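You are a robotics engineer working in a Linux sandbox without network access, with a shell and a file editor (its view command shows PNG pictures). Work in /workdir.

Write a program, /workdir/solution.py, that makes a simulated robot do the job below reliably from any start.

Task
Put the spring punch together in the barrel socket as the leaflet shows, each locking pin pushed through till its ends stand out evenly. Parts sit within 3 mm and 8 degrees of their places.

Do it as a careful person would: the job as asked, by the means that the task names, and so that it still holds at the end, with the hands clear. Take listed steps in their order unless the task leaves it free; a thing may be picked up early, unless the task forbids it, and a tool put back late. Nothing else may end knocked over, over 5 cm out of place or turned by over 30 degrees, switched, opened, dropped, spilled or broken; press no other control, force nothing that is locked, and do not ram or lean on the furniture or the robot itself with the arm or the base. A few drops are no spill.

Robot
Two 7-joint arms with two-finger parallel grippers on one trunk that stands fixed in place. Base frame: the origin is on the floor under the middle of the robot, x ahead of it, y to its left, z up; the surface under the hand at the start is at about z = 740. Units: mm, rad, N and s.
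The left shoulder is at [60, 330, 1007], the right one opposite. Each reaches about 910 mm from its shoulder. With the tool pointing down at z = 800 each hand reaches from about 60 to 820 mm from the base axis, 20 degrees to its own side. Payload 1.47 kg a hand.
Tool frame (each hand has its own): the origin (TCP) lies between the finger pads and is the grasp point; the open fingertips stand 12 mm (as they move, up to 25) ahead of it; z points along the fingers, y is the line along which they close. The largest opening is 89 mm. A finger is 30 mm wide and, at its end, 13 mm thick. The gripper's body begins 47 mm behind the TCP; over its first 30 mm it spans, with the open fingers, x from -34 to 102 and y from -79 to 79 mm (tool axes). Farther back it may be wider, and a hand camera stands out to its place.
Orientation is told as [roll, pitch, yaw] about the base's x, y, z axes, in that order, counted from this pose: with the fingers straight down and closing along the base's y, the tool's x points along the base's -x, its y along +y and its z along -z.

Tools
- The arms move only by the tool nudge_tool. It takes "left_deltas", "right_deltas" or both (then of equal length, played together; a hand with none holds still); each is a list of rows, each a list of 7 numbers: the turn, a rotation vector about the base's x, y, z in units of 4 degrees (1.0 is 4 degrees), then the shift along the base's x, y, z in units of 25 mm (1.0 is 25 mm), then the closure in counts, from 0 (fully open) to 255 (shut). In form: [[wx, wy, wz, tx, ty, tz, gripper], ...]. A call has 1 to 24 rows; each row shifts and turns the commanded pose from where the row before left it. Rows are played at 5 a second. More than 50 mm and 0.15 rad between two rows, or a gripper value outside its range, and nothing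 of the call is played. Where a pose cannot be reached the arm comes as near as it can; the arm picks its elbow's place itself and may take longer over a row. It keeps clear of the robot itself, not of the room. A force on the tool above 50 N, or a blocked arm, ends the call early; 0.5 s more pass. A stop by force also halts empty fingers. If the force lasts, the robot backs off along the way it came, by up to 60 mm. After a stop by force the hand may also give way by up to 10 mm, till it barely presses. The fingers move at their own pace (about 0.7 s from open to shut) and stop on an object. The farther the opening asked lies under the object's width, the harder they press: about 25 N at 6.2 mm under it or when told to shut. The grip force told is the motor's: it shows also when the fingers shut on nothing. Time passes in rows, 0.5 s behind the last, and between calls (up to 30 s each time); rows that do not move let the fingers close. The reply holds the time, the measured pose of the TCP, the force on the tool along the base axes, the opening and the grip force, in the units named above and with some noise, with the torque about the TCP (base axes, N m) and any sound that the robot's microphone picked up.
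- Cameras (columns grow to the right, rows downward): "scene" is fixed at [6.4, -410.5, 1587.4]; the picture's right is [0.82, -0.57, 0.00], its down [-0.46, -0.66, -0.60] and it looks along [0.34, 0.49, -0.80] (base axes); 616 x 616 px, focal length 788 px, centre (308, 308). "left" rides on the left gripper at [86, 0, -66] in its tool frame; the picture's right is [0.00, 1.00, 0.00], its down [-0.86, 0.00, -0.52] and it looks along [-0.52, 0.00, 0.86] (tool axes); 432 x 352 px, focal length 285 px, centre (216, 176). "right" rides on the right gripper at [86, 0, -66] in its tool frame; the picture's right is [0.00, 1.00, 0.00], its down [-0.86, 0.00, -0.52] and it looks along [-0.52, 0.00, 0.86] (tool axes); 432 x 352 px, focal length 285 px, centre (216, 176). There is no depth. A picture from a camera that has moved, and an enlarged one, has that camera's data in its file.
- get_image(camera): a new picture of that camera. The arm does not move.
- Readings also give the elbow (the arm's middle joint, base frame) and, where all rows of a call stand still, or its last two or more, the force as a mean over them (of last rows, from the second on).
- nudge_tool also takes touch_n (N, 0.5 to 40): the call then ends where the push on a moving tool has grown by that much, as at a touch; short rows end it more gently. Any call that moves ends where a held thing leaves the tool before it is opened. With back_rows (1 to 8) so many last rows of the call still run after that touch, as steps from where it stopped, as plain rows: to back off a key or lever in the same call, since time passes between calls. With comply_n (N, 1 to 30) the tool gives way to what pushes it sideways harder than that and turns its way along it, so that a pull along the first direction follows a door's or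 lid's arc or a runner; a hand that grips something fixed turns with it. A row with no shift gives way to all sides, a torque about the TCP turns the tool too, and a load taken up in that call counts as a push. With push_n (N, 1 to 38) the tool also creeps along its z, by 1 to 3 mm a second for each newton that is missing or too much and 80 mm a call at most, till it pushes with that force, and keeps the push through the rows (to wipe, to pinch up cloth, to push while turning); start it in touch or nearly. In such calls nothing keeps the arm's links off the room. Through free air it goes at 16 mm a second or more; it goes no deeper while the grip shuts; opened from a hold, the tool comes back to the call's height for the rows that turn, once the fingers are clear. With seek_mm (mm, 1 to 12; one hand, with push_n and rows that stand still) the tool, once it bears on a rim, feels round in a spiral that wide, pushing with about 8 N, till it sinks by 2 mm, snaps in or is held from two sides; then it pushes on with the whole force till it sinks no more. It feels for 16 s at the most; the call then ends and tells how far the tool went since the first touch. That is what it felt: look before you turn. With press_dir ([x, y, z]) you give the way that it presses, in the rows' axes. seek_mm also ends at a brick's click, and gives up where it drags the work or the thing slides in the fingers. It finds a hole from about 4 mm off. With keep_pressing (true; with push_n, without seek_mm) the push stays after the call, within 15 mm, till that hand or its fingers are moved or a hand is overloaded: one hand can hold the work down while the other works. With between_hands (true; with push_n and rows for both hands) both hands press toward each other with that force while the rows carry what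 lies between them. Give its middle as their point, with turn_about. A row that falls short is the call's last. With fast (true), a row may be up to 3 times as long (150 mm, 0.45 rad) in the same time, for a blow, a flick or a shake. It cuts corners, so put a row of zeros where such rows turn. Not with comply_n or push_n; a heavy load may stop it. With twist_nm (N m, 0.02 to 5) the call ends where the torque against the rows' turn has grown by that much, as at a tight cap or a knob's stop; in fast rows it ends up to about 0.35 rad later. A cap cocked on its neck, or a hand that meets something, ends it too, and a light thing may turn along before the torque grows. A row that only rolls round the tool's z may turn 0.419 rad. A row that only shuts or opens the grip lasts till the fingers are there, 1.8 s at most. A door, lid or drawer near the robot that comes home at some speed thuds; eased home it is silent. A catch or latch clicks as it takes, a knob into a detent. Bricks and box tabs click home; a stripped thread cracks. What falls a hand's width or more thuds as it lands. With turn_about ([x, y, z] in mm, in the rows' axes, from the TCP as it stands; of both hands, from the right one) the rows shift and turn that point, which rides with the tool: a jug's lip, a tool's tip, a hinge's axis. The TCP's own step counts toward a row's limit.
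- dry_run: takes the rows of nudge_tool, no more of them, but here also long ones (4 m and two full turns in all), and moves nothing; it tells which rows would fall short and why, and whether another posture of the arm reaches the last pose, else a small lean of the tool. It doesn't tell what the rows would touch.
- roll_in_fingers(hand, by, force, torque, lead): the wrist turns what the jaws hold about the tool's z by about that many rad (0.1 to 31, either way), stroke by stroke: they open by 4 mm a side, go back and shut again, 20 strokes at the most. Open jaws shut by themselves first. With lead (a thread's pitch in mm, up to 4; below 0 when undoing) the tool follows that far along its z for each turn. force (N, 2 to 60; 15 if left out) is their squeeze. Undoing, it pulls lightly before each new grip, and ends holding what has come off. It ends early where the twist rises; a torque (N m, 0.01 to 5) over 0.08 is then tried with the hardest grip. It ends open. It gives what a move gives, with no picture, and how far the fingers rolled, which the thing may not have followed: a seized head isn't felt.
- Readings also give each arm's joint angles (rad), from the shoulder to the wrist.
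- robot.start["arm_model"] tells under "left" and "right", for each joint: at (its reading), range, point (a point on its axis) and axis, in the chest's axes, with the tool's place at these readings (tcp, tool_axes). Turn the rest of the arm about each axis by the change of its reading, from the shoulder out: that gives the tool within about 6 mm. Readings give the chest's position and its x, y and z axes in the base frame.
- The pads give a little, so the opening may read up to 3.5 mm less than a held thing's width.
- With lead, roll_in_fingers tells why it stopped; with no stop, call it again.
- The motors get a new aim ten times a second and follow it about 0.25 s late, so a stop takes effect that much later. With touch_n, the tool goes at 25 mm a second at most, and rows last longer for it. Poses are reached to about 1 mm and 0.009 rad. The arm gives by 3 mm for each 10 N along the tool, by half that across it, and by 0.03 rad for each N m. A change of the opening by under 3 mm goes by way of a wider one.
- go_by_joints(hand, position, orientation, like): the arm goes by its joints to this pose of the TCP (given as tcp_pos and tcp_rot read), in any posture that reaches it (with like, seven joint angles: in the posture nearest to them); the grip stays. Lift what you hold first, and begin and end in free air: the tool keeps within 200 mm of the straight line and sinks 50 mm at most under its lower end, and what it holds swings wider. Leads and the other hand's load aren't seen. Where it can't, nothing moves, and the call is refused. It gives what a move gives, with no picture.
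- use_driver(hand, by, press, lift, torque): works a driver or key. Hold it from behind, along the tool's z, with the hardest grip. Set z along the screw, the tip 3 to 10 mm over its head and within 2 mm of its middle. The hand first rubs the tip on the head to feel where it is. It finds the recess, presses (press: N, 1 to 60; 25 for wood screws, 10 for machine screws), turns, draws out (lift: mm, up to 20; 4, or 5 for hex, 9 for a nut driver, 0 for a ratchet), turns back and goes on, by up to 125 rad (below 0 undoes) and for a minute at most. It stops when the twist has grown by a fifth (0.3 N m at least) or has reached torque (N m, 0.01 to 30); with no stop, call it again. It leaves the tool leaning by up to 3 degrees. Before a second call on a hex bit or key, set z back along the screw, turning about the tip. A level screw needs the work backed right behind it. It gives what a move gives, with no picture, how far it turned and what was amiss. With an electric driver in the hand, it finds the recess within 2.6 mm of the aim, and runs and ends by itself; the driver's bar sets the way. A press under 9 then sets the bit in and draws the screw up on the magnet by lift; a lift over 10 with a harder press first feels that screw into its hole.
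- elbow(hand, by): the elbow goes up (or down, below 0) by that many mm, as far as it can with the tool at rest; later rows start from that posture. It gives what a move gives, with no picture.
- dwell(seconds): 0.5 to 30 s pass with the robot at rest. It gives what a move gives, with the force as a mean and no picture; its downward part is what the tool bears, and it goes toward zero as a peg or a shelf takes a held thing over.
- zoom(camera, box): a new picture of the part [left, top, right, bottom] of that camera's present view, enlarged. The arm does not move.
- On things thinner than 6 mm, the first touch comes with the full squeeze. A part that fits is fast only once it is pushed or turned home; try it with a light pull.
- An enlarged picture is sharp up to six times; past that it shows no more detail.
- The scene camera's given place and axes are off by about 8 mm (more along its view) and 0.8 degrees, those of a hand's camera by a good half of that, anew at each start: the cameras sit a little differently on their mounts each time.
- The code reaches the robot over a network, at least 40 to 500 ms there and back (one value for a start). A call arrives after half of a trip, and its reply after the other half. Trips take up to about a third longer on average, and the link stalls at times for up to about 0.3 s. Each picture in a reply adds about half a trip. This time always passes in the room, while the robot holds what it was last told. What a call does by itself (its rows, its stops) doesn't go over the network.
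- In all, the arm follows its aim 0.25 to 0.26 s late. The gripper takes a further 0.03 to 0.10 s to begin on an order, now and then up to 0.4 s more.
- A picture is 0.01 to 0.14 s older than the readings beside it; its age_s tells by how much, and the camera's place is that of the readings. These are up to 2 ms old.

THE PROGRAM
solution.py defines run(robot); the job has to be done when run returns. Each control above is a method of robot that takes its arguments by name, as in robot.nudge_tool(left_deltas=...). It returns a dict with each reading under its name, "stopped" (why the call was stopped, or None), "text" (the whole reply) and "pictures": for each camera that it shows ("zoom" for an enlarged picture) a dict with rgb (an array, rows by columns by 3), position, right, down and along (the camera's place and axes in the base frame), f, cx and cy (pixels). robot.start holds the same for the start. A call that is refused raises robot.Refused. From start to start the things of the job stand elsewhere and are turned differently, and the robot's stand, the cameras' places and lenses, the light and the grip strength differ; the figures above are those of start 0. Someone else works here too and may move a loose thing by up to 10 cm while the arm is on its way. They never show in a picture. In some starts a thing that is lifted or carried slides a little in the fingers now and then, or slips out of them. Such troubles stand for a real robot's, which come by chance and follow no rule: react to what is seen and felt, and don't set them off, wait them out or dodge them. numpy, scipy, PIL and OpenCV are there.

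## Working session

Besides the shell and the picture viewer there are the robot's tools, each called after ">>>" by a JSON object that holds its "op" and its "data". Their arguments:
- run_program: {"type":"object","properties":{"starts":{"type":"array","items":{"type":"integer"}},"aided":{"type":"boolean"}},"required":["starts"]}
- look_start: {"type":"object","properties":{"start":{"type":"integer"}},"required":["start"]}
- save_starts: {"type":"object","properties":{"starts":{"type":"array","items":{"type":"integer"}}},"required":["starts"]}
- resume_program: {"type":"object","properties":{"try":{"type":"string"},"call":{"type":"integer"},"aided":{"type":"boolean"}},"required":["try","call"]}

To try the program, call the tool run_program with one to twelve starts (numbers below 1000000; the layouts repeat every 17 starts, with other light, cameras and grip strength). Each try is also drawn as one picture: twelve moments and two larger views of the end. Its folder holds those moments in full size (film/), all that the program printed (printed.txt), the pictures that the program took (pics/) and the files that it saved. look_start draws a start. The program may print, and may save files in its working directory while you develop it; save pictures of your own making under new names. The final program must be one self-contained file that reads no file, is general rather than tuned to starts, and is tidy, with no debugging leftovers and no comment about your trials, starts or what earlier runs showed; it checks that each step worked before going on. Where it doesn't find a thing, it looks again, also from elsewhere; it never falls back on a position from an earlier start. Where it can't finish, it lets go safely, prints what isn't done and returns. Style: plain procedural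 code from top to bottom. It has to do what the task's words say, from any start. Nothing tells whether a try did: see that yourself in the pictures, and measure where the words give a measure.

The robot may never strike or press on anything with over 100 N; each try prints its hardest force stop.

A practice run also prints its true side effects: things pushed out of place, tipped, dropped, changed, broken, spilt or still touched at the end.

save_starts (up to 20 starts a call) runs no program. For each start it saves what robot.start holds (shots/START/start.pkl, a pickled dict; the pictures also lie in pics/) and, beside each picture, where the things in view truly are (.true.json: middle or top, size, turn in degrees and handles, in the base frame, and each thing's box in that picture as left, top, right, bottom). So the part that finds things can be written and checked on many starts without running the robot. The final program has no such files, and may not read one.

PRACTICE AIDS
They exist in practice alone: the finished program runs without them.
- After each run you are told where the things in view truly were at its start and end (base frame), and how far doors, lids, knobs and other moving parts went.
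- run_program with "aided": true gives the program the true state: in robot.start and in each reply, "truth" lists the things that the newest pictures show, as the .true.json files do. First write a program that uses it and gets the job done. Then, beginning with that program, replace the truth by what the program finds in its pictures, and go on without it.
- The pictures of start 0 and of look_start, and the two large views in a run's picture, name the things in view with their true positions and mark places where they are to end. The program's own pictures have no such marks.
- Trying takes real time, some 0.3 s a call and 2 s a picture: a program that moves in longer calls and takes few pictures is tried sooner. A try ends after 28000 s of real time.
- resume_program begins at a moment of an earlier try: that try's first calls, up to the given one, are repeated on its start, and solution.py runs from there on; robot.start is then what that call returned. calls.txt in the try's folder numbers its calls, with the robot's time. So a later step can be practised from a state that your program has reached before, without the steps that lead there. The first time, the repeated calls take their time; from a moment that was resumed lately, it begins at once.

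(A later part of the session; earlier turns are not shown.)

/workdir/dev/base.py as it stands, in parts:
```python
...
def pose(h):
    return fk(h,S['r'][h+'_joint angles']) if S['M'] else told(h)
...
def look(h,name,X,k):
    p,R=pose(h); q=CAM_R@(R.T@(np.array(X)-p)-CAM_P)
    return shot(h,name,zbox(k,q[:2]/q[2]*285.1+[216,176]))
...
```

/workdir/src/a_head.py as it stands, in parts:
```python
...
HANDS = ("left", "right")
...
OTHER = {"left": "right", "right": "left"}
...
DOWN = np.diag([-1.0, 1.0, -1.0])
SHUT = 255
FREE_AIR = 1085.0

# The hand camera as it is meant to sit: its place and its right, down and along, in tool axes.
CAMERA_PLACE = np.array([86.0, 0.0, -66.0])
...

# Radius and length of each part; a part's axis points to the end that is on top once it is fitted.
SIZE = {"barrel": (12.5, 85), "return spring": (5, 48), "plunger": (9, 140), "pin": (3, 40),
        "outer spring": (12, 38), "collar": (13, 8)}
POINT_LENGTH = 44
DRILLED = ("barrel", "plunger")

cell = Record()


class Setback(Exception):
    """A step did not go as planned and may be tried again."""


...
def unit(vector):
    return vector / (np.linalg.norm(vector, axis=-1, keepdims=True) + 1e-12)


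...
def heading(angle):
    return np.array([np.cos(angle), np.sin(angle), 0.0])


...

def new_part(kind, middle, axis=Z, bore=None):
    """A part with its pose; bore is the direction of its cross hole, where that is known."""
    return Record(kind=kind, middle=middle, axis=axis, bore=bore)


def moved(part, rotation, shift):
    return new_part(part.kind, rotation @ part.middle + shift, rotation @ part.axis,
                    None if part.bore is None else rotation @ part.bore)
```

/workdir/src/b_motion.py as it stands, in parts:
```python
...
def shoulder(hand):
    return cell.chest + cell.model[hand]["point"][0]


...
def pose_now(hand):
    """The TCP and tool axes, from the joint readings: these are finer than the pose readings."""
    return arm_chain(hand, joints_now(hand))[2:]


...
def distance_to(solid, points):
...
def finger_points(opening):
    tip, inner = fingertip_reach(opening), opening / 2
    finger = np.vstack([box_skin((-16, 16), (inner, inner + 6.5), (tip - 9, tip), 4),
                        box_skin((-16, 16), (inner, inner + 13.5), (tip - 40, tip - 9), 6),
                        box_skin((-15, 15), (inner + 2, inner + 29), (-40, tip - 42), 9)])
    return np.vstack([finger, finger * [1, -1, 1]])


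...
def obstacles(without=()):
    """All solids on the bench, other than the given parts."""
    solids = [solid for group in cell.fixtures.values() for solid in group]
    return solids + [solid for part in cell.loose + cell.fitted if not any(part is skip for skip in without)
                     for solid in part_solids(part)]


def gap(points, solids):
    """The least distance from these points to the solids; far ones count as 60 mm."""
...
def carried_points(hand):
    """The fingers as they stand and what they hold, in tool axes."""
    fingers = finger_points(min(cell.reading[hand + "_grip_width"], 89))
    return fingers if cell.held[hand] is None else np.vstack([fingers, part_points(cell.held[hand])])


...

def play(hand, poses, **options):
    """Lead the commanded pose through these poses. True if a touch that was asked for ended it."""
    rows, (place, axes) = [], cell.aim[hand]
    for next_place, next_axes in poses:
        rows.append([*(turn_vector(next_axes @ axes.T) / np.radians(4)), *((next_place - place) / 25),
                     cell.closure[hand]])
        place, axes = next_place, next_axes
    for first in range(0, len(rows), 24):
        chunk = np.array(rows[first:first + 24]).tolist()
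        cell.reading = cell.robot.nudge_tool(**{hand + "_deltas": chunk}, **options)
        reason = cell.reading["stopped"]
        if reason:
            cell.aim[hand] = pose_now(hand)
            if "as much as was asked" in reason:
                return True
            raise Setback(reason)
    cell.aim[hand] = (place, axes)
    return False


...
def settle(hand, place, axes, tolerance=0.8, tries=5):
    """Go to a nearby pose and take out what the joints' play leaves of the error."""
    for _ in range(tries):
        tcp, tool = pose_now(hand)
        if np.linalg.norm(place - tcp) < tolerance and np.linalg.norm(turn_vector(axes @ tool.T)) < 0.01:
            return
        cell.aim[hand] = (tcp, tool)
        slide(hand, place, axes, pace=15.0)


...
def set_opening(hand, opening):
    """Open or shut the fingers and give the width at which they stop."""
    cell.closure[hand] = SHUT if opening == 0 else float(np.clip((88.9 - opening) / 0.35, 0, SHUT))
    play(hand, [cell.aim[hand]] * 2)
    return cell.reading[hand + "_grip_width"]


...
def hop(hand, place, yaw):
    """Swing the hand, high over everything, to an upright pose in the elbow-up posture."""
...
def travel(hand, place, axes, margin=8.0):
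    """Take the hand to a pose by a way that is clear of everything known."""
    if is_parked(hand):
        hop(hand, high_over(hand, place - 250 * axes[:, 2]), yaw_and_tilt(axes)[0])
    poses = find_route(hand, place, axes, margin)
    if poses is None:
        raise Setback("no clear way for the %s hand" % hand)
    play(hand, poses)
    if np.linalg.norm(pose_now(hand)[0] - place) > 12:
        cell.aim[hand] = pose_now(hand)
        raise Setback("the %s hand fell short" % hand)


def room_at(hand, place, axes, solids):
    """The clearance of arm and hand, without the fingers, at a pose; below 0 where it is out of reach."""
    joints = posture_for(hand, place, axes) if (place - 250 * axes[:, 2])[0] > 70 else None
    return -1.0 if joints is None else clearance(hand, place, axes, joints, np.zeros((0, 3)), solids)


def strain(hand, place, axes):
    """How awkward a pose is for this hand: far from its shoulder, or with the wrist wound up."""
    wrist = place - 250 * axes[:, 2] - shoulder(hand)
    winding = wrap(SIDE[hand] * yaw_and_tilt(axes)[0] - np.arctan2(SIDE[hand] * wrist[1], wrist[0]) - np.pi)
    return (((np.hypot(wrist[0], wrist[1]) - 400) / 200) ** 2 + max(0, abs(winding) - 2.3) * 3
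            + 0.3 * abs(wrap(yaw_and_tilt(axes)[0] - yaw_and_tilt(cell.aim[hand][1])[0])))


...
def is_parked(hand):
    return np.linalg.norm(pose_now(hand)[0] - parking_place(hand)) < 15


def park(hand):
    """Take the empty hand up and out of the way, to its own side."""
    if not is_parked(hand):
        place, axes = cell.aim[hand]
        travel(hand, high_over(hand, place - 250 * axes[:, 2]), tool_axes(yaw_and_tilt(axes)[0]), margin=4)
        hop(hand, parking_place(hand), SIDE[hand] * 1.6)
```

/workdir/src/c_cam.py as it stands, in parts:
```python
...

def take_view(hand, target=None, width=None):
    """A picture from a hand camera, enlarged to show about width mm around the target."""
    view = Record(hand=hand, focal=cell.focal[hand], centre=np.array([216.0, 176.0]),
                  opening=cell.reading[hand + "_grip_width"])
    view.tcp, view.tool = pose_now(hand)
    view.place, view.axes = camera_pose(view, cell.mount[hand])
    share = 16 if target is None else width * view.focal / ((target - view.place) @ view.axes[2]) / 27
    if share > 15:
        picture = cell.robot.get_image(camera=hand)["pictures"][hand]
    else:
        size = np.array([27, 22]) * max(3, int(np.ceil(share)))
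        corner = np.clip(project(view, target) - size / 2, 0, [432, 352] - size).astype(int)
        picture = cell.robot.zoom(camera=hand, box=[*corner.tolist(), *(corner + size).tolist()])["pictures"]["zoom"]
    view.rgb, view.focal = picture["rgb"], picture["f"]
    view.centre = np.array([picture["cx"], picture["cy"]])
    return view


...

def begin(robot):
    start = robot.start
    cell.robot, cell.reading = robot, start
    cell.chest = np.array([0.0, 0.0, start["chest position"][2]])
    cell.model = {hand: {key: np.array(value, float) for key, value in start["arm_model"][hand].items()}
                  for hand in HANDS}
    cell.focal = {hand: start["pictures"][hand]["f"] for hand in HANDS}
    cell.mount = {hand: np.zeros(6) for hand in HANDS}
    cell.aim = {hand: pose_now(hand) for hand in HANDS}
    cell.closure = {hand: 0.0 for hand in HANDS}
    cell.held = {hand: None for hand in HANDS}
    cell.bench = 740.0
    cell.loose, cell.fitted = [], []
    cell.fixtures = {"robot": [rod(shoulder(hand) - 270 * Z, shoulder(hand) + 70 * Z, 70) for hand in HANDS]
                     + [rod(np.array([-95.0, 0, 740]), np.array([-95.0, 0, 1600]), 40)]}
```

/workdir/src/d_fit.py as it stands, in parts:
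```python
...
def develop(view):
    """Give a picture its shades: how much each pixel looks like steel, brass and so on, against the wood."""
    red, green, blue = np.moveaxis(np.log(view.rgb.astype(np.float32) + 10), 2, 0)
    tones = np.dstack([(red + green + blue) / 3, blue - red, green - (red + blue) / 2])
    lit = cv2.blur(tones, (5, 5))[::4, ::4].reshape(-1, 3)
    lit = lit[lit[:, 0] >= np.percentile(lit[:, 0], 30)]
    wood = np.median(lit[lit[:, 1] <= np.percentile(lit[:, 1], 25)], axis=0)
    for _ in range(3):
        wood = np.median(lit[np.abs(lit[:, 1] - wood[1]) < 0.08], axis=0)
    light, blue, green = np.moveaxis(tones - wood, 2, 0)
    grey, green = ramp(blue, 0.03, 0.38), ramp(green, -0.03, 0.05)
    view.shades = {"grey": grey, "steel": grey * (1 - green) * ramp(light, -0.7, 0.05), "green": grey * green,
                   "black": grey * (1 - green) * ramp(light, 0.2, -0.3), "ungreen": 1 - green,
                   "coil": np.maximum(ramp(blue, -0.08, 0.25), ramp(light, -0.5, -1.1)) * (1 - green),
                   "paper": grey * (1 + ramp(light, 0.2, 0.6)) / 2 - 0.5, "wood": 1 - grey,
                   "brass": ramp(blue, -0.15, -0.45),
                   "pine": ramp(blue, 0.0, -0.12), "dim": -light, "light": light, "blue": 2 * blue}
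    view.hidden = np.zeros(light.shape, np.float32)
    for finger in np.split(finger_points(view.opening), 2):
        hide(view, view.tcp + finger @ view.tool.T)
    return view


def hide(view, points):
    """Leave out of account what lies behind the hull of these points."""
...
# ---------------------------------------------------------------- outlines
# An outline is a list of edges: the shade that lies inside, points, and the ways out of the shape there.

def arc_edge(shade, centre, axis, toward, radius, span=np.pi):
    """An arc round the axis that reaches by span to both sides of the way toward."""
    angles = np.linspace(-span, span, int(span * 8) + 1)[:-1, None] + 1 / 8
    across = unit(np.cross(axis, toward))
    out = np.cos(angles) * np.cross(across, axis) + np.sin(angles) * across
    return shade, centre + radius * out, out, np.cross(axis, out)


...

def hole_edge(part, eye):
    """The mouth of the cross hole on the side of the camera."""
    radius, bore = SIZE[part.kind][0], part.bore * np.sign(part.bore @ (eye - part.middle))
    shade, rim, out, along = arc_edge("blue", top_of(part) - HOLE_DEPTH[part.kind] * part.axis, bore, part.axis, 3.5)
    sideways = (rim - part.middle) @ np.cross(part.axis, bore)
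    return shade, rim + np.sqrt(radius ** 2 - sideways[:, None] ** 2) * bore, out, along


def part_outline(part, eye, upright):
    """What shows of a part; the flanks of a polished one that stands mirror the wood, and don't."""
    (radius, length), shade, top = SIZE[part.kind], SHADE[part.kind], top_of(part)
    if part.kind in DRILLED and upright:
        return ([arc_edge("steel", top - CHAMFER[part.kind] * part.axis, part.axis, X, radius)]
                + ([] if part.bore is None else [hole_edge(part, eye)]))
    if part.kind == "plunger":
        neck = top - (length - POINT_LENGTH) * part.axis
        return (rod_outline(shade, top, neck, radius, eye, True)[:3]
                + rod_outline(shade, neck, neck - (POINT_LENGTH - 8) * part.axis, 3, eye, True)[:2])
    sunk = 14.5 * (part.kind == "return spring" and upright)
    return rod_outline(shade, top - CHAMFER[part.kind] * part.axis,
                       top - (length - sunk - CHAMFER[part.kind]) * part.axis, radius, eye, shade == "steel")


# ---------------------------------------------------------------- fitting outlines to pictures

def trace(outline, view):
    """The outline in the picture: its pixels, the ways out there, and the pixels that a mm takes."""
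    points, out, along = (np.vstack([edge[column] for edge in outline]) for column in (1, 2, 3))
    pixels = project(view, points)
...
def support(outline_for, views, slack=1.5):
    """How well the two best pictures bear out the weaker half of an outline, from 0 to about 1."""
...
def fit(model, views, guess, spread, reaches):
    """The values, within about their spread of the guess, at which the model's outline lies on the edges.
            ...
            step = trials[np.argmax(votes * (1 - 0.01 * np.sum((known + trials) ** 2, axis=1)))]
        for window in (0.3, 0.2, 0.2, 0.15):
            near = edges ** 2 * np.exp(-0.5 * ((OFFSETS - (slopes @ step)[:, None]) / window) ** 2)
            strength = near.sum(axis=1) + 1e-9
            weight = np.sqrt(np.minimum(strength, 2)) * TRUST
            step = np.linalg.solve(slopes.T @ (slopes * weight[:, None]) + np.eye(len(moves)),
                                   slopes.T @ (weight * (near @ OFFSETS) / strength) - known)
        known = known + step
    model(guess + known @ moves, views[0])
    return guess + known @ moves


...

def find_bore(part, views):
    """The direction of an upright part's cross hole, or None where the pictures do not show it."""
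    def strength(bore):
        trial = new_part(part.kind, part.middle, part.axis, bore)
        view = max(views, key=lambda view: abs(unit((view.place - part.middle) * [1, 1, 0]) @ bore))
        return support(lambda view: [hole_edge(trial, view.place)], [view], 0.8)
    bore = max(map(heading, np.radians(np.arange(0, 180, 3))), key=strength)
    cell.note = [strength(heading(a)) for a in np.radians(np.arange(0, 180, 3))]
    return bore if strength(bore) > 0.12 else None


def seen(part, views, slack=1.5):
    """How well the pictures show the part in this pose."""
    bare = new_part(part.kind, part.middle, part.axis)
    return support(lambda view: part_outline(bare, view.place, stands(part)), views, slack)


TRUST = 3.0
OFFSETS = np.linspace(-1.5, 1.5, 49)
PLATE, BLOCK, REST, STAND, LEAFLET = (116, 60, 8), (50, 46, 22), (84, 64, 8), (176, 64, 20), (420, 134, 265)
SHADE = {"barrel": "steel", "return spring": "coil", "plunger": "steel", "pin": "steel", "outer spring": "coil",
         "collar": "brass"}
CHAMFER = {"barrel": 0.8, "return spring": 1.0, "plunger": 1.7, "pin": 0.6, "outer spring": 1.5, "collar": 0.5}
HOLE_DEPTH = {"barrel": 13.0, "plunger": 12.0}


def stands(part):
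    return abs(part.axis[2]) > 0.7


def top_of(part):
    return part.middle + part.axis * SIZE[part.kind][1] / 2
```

View /tmp/a.png

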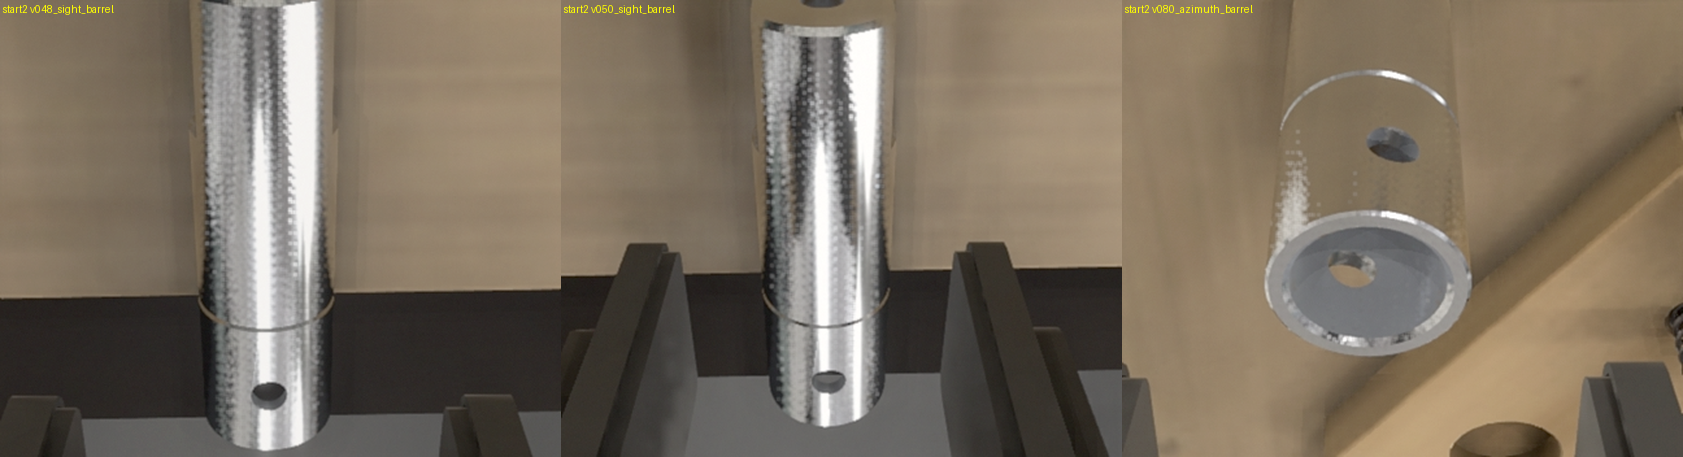

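```bash
cd /workdir && mkdir -p src/old && cp src/*.py src/old/ && cat src/x_exp.py && python3 - <<'E'
import re
p='/workdir/src/a_head.py'; s=open(p).read()
s=s.replace('''# Radius and length of each part; a part's axis points to the end that is on top once it is fitted.
SIZE = {"barrel": (12.5, 85), "return spring": (5, 48), "plunger": (9, 140), "pin": (3, 40),
        "outer spring": (12, 38), "collar": (13, 8)}
POINT_LENGTH = 44
DRILLED = ("barrel", "plunger")

cell = Record()


class Setback(Exception):
    """A step did not go as planned and may be tried again."""
''','''# The leaflet's steps: each part, and the height of its middle over the bench once it is fitted.
STEPS = (("barrel", 52.5), ("return spring", 38), ("plunger", 88), ("pin", 82),
         ("outer spring", 114), ("collar", 137), ("pin", 146))
SEATED = dict(STEPS)

# Radius and length of each part; a part's axis points to the end that is on top once it is fitted.
SIZE = {"barrel": (12.5, 85), "return spring": (5, 48), "plunger": (9, 140), "pin": (3, 40),
        "outer spring": (12, 38), "collar": (13, 8)}
CHAMFER = {"barrel": 0.8, "return spring": 1.0, "plunger": 1.7, "pin": 0.6, "outer spring": 1.5, "collar": 0.5}
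SHADE = {"barrel": "steel", "return spring": "coil", "plunger": "steel", "pin": "steel", "outer spring": "coil",
         "collar": "brass"}
DRILLED = ("barrel", "plunger")
HOLE_DEPTH = {"barrel": 13.0, "plunger": 12.0}
GROOVE_DEPTH = 30
POINT_LENGTH = 44

# Length, width and height of the socket's plate and block, the pin rest, the stand and the leaning leaflet.
PLATE, BLOCK, REST, STAND, LEAFLET = (116, 60, 8), (50, 46, 22), (84, 64, 8), (176, 64, 20), (420, 134, 265)
GROUNDS = (0, PLATE[2], STAND[2], PLATE[2] + BLOCK[2])
IN_STAND = {"plunger": 6, "return spring": 4}

# All that is known of the robot and of what is on the bench.
cell = Record()


class Setback(Exception):
    """A step did not go as planned and may be tried again."""


class NoWay(Setback):
    """A hand cannot get to a pose."""
''')
s=s[:s.index('def new_part')]+'''def new_part(kind, middle, axis=Z, bore=None):
    """A part with its pose; bore is the direction of its cross hole, where that is known."""
    return Record(kind=kind, middle=middle, axis=axis, bore=bore, examined=False)


def moved(part, rotation, shift):
    return new_part(part.kind, rotation @ part.middle + shift, rotation @ part.axis,
                    None if part.bore is None else rotation @ part.bore)


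def top_of(part):
    return part.middle + part.axis * SIZE[part.kind][1] / 2


def stands(part):
    return abs(part.axis[2]) > 0.7


def is_tall(part):
    return part.kind in DRILLED and stands(part)


'''
open(p,'w').write(s)

p='/workdir/src/b_motion.py'; s=open(p).read()
s=s.replace('''def play(hand, poses, **options):''','''def grip_width(hand):
    return cell.reading[hand + "_grip_width"]


def has_grip(hand, kind):
    """Whether the fingers stand as far apart as a part of this kind is thick."""
    return -3.5 < grip_width(hand) - 2 * SIZE[kind][0] < 2.5


def rest(seconds=0.5):
    """Let the arms come to rest, and read them anew."""
    cell.reading = cell.robot.dwell(seconds=seconds)


def play(hand, poses, **options):''')
s=s.replace('''        reason = cell.reading["stopped"]
        if reason:''','''        reason = cell.reading["stopped"]
        if cell.held[hand] is not None and not has_grip(hand, cell.held[hand].kind):
            reason = "the %s slipped out of the fingers" % cell.held[hand].kind
        if reason:''')
s=s.replace('''    for _ in range(tries):
        tcp, tool = pose_now(hand)''','''    for _ in range(tries):
        rest()
        tcp, tool = pose_now(hand)''')
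s=s.replace('''    """Open or shut the fingers and give the width at which they stop."""
    cell.closure[hand] = SHUT if opening == 0 else float(np.clip((88.9 - opening) / 0.35, 0, SHUT))
    play(hand, [cell.aim[hand]] * 2)
    return cell.reading[hand + "_grip_width"]
''','''    """Open the fingers so wide, or with 0 shut them."""
    closure = SHUT if opening == 0 else float(np.clip((88.9 - opening) / 0.35, 0, SHUT))
    if closure != cell.closure[hand]:
        cell.closure[hand] = closure
        play(hand, [cell.aim[hand]] * 2)
''')
s=s.replace('''finger_points(min(cell.reading[hand + "_grip_width"], 89))''','''finger_points(min(grip_width(hand), WIDE_OPEN))''')
s=s.replace('''    if is_parked(hand):
        hop(hand, high_over''','''    cell.retreat[hand] = None
    if is_parked(hand):
        park(OTHER[hand])
        hop(hand, high_over''')
s=s.replace('raise Setback("no clear way','raise NoWay("no clear way').replace('raise Setback("the %s hand fell short','raise NoWay("the %s hand fell short')
s+='\n\n'
open(p,'w').write(s)
p='/workdir/src/a_head.py'; s=open(p).read()
s=s.replace("SHUT = 255\n","SHUT = 255\nWIDE_OPEN = 89\n"); open(p,'w').write(s)

p='/workdir/src/c_cam.py'; s=open(p).read()
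s=s.replace('''    view = Record(hand=hand, focal=cell.focal[hand], centre=np.array([216.0, 176.0]),
                  opening=cell.reading[hand + "_grip_width"])
''','''    rest()
    view = Record(hand=hand, focal=cell.focal[hand], centre=np.array([216.0, 176.0]), opening=grip_width(hand))
''').replace("def take_view(hand, target=None, width=None):","def take_view(hand, target, width):").replace("share = 16 if target is None else width","share = 16 if width is None else width")
s=s.replace('''    return view


def viewpoint''','''    return develop(view)


def viewpoint''').replace('to show about width mm around the target."""','to show about width mm around the target if that is given."""')
s=s[:s.index('def begin')]+'''def look(hand, target, width, attitudes, distance):
    """A picture of the target with the tool in the handiest of these attitudes, or None."""
    solids = obstacles()
    blinds = [solid for solid in obstacles(cell.fitted) if width and distance_to(solid, target[None])[0] > 5]
    options = [(extra / 20, viewpoint(target, axes, distance + extra), axes)
               for extra in (0, 35, 80, 140) for axes in attitudes]
    for _, place, axes in sorted(options, key=lambda option: option[0] + strain(hand, *option[1:])):
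        room = min(room_at(hand, place, axes, solids), gap(place + finger_points(WIDE_OPEN) @ axes.T, solids))
        if room > 12 and gap(np.linspace(place + axes @ CAMERA_PLACE, target, 30)[:-4], blinds) > 0:
            try:
                travel(hand, place, axes)
            except NoWay:
                continue
            set_opening(hand, WIDE_OPEN)
            return take_view(hand, target, width)
    return None


def look_round(target, width, stations, distance):
    """Pictures of the target from these stations, each a list of attitudes, by whichever hand gets there."""
    views = []
    for attitudes in stations:
        for hand in sorted(HANDS, key=lambda hand: 300 * is_parked(hand) + np.linalg.norm(target - shoulder(hand))):
            view = look(hand, target, width, attitudes, distance)
            if view is not None:
                views.append(view)
                break
    if not views:
        raise Setback("neither camera gets a view")
    return views


'''
open(p,'w').write(s)

p='/workdir/src/d_fit.py'; s=open(p).read()
s=s[:s.index('def find_bore')]+'''def seen(part, views, slack=1.5):
    """How well the pictures show the part in this pose."""
    return support(lambda view: part_outline(part, view.place), views, slack)


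def find_bore(part, views):
    """The direction of an upright part's cross hole, or None where the pictures do not show it."""
    def facing(angle):
        return max(views, key=lambda view: abs(unit((view.place - part.middle) * [1, 1, 0]) @ heading(angle)))

    def strength(angle):
        return support(lambda view: [hole_edge(part, angle, view.place)], [facing(angle)], 0.8)

    def model(values, view):
        shifted = moved(part, np.eye(3), [*values[:2], 0])
        return part_outline(shifted, view.place) + [hole_edge(shifted, values[2], view.place)]
    angle = max(np.radians(np.arange(0, 180, 3)), key=strength)
    if strength(angle) < 0.12:
        return None
    return heading(fit(model, [facing(angle)], np.array([0, 0, angle]), (1, 1, 0.1), (2, 1.2))[2])


'''
s=s.replace('''    model(guess + known @ moves, views[0])
''','')
s=s.replace('''def hole_edge(part, eye):
    """The mouth of the cross hole on the side of the camera."""
    radius, bore = SIZE[part.kind][0], part.bore * np.sign(part.bore @ (eye - part.middle))
''','''def hole_edge(part, angle, eye):
    """The mouth, on the side of the camera, of a cross hole that runs at this bearing."""
    radius, bore = SIZE[part.kind][0], heading(angle) * np.sign(heading(angle) @ (eye - part.middle))
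''')
s=s.replace('''def part_outline(part, eye, upright):
    """What shows of a part; the flanks of a polished one that stands mirror the wood, and don't."""
    (radius, length), shade, top = SIZE[part.kind], SHADE[part.kind], top_of(part)
    if part.kind in DRILLED and upright:
        return ([arc_edge("steel", top - CHAMFER[part.kind] * part.axis, part.axis, X, radius)]
                + ([] if part.bore is None else [hole_edge(part, eye)]))
''','''def groove_outline(barrel, eye):
    """The two sides of the fine groove that runs round the barrel near its drilled end."""
    shade, points, _, along = arc_edge("light", top_of(barrel) - GROOVE_DEPTH * barrel.axis, barrel.axis,
                                       eye - barrel.middle, SIZE["barrel"][0], 0.8)
    return [(shade, points, np.tile(side * barrel.axis, (len(points), 1)), along) for side in (1, -1)]


def part_outline(part, eye, upright=None):
    """What shows of a part; the flanks of a polished one that stands mirror the wood, and don't."""
    (radius, length), shade, top = SIZE[part.kind], SHADE[part.kind], top_of(part)
    upright = stands(part) if upright is None else upright
    if part.kind in DRILLED and upright:
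        return [arc_edge(shade, top - CHAMFER[part.kind] * part.axis, part.axis, X, radius)]
''')
s=s.replace('''# ---------------------------------------------------------------- fitting outlines to pictures
''','''# ---------------------------------------------------------------- fitting outlines to pictures

OFFSETS = np.linspace(-1.5, 1.5, 49)

''').replace("* TRUST","* 3")
s=s.replace("# An outline is a list of edges: the shade that lies inside, points, and the ways out of the shape there.","# An outline is a list of edges: the shade inside, points, and there the ways out of the shape and along it.")
open(p,'w').write(s)
E
```

```text
def run(robot):
    begin(Spy(robot))
    survey()
    target = cell.socket + 15 * Z
    for hand in HANDS:
        park(OTHER[hand])
        for yaw, pitch, roll, dist in ((0, 0, 0, 200), (1.57, 0.3, 0, 170), (1.57, 0, 0, 260), (3.14, 0, 0, 200), (3.14, 0.5, 0, 170), (4.71, 0, 0, 200), (3.14, 0.5, 0, 170), (1.57, 0.3, 0.8, 200), (1.57, 0.3, -0.8, 200),
                                       (1.57, 0.3, 0, 170), (0.8, -0.2, 0, 200), (0, 0, 0, 200)):
            axes = tool_axes(SIDE[hand] * yaw, pitch, roll)
            for extra in (0, 40, 80, 130):
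                place = viewpoint(target, axes, dist + extra)
                if room_at(hand, place, axes, obstacles()) > 15 and gap(place + finger_points(89) @ axes.T, obstacles()) > 15:
                    try:
                        travel(hand, place, axes)
                    except Setback as e:
                        print("cal", e); break
                    log = [{k: v for k, v in cell.reading.items() if k.startswith(hand) or k == "time_s"}]
                    keep("t0", take_view(hand, target, 170))
                    for k in range(8):
                        cell.reading = robot.dwell(seconds=0.5)
                        log.append({k: v for k, v in cell.reading.items() if k.startswith(hand) or k == "time_s"})
                    keep("t1", take_view(hand, target, 170), log=log, fk=[arm_chain(hand, np.array(r[hand + "_joint angles"]))[2:] for r in log])
                    break
    r = robot.zoom(camera="left", box=[0, 0, 216, 176])
    print(list(r), list(r["pictures"]["zoom"]), r["text"])
    r = robot.get_image(camera="left")
    print(list(r), r["text"])
```

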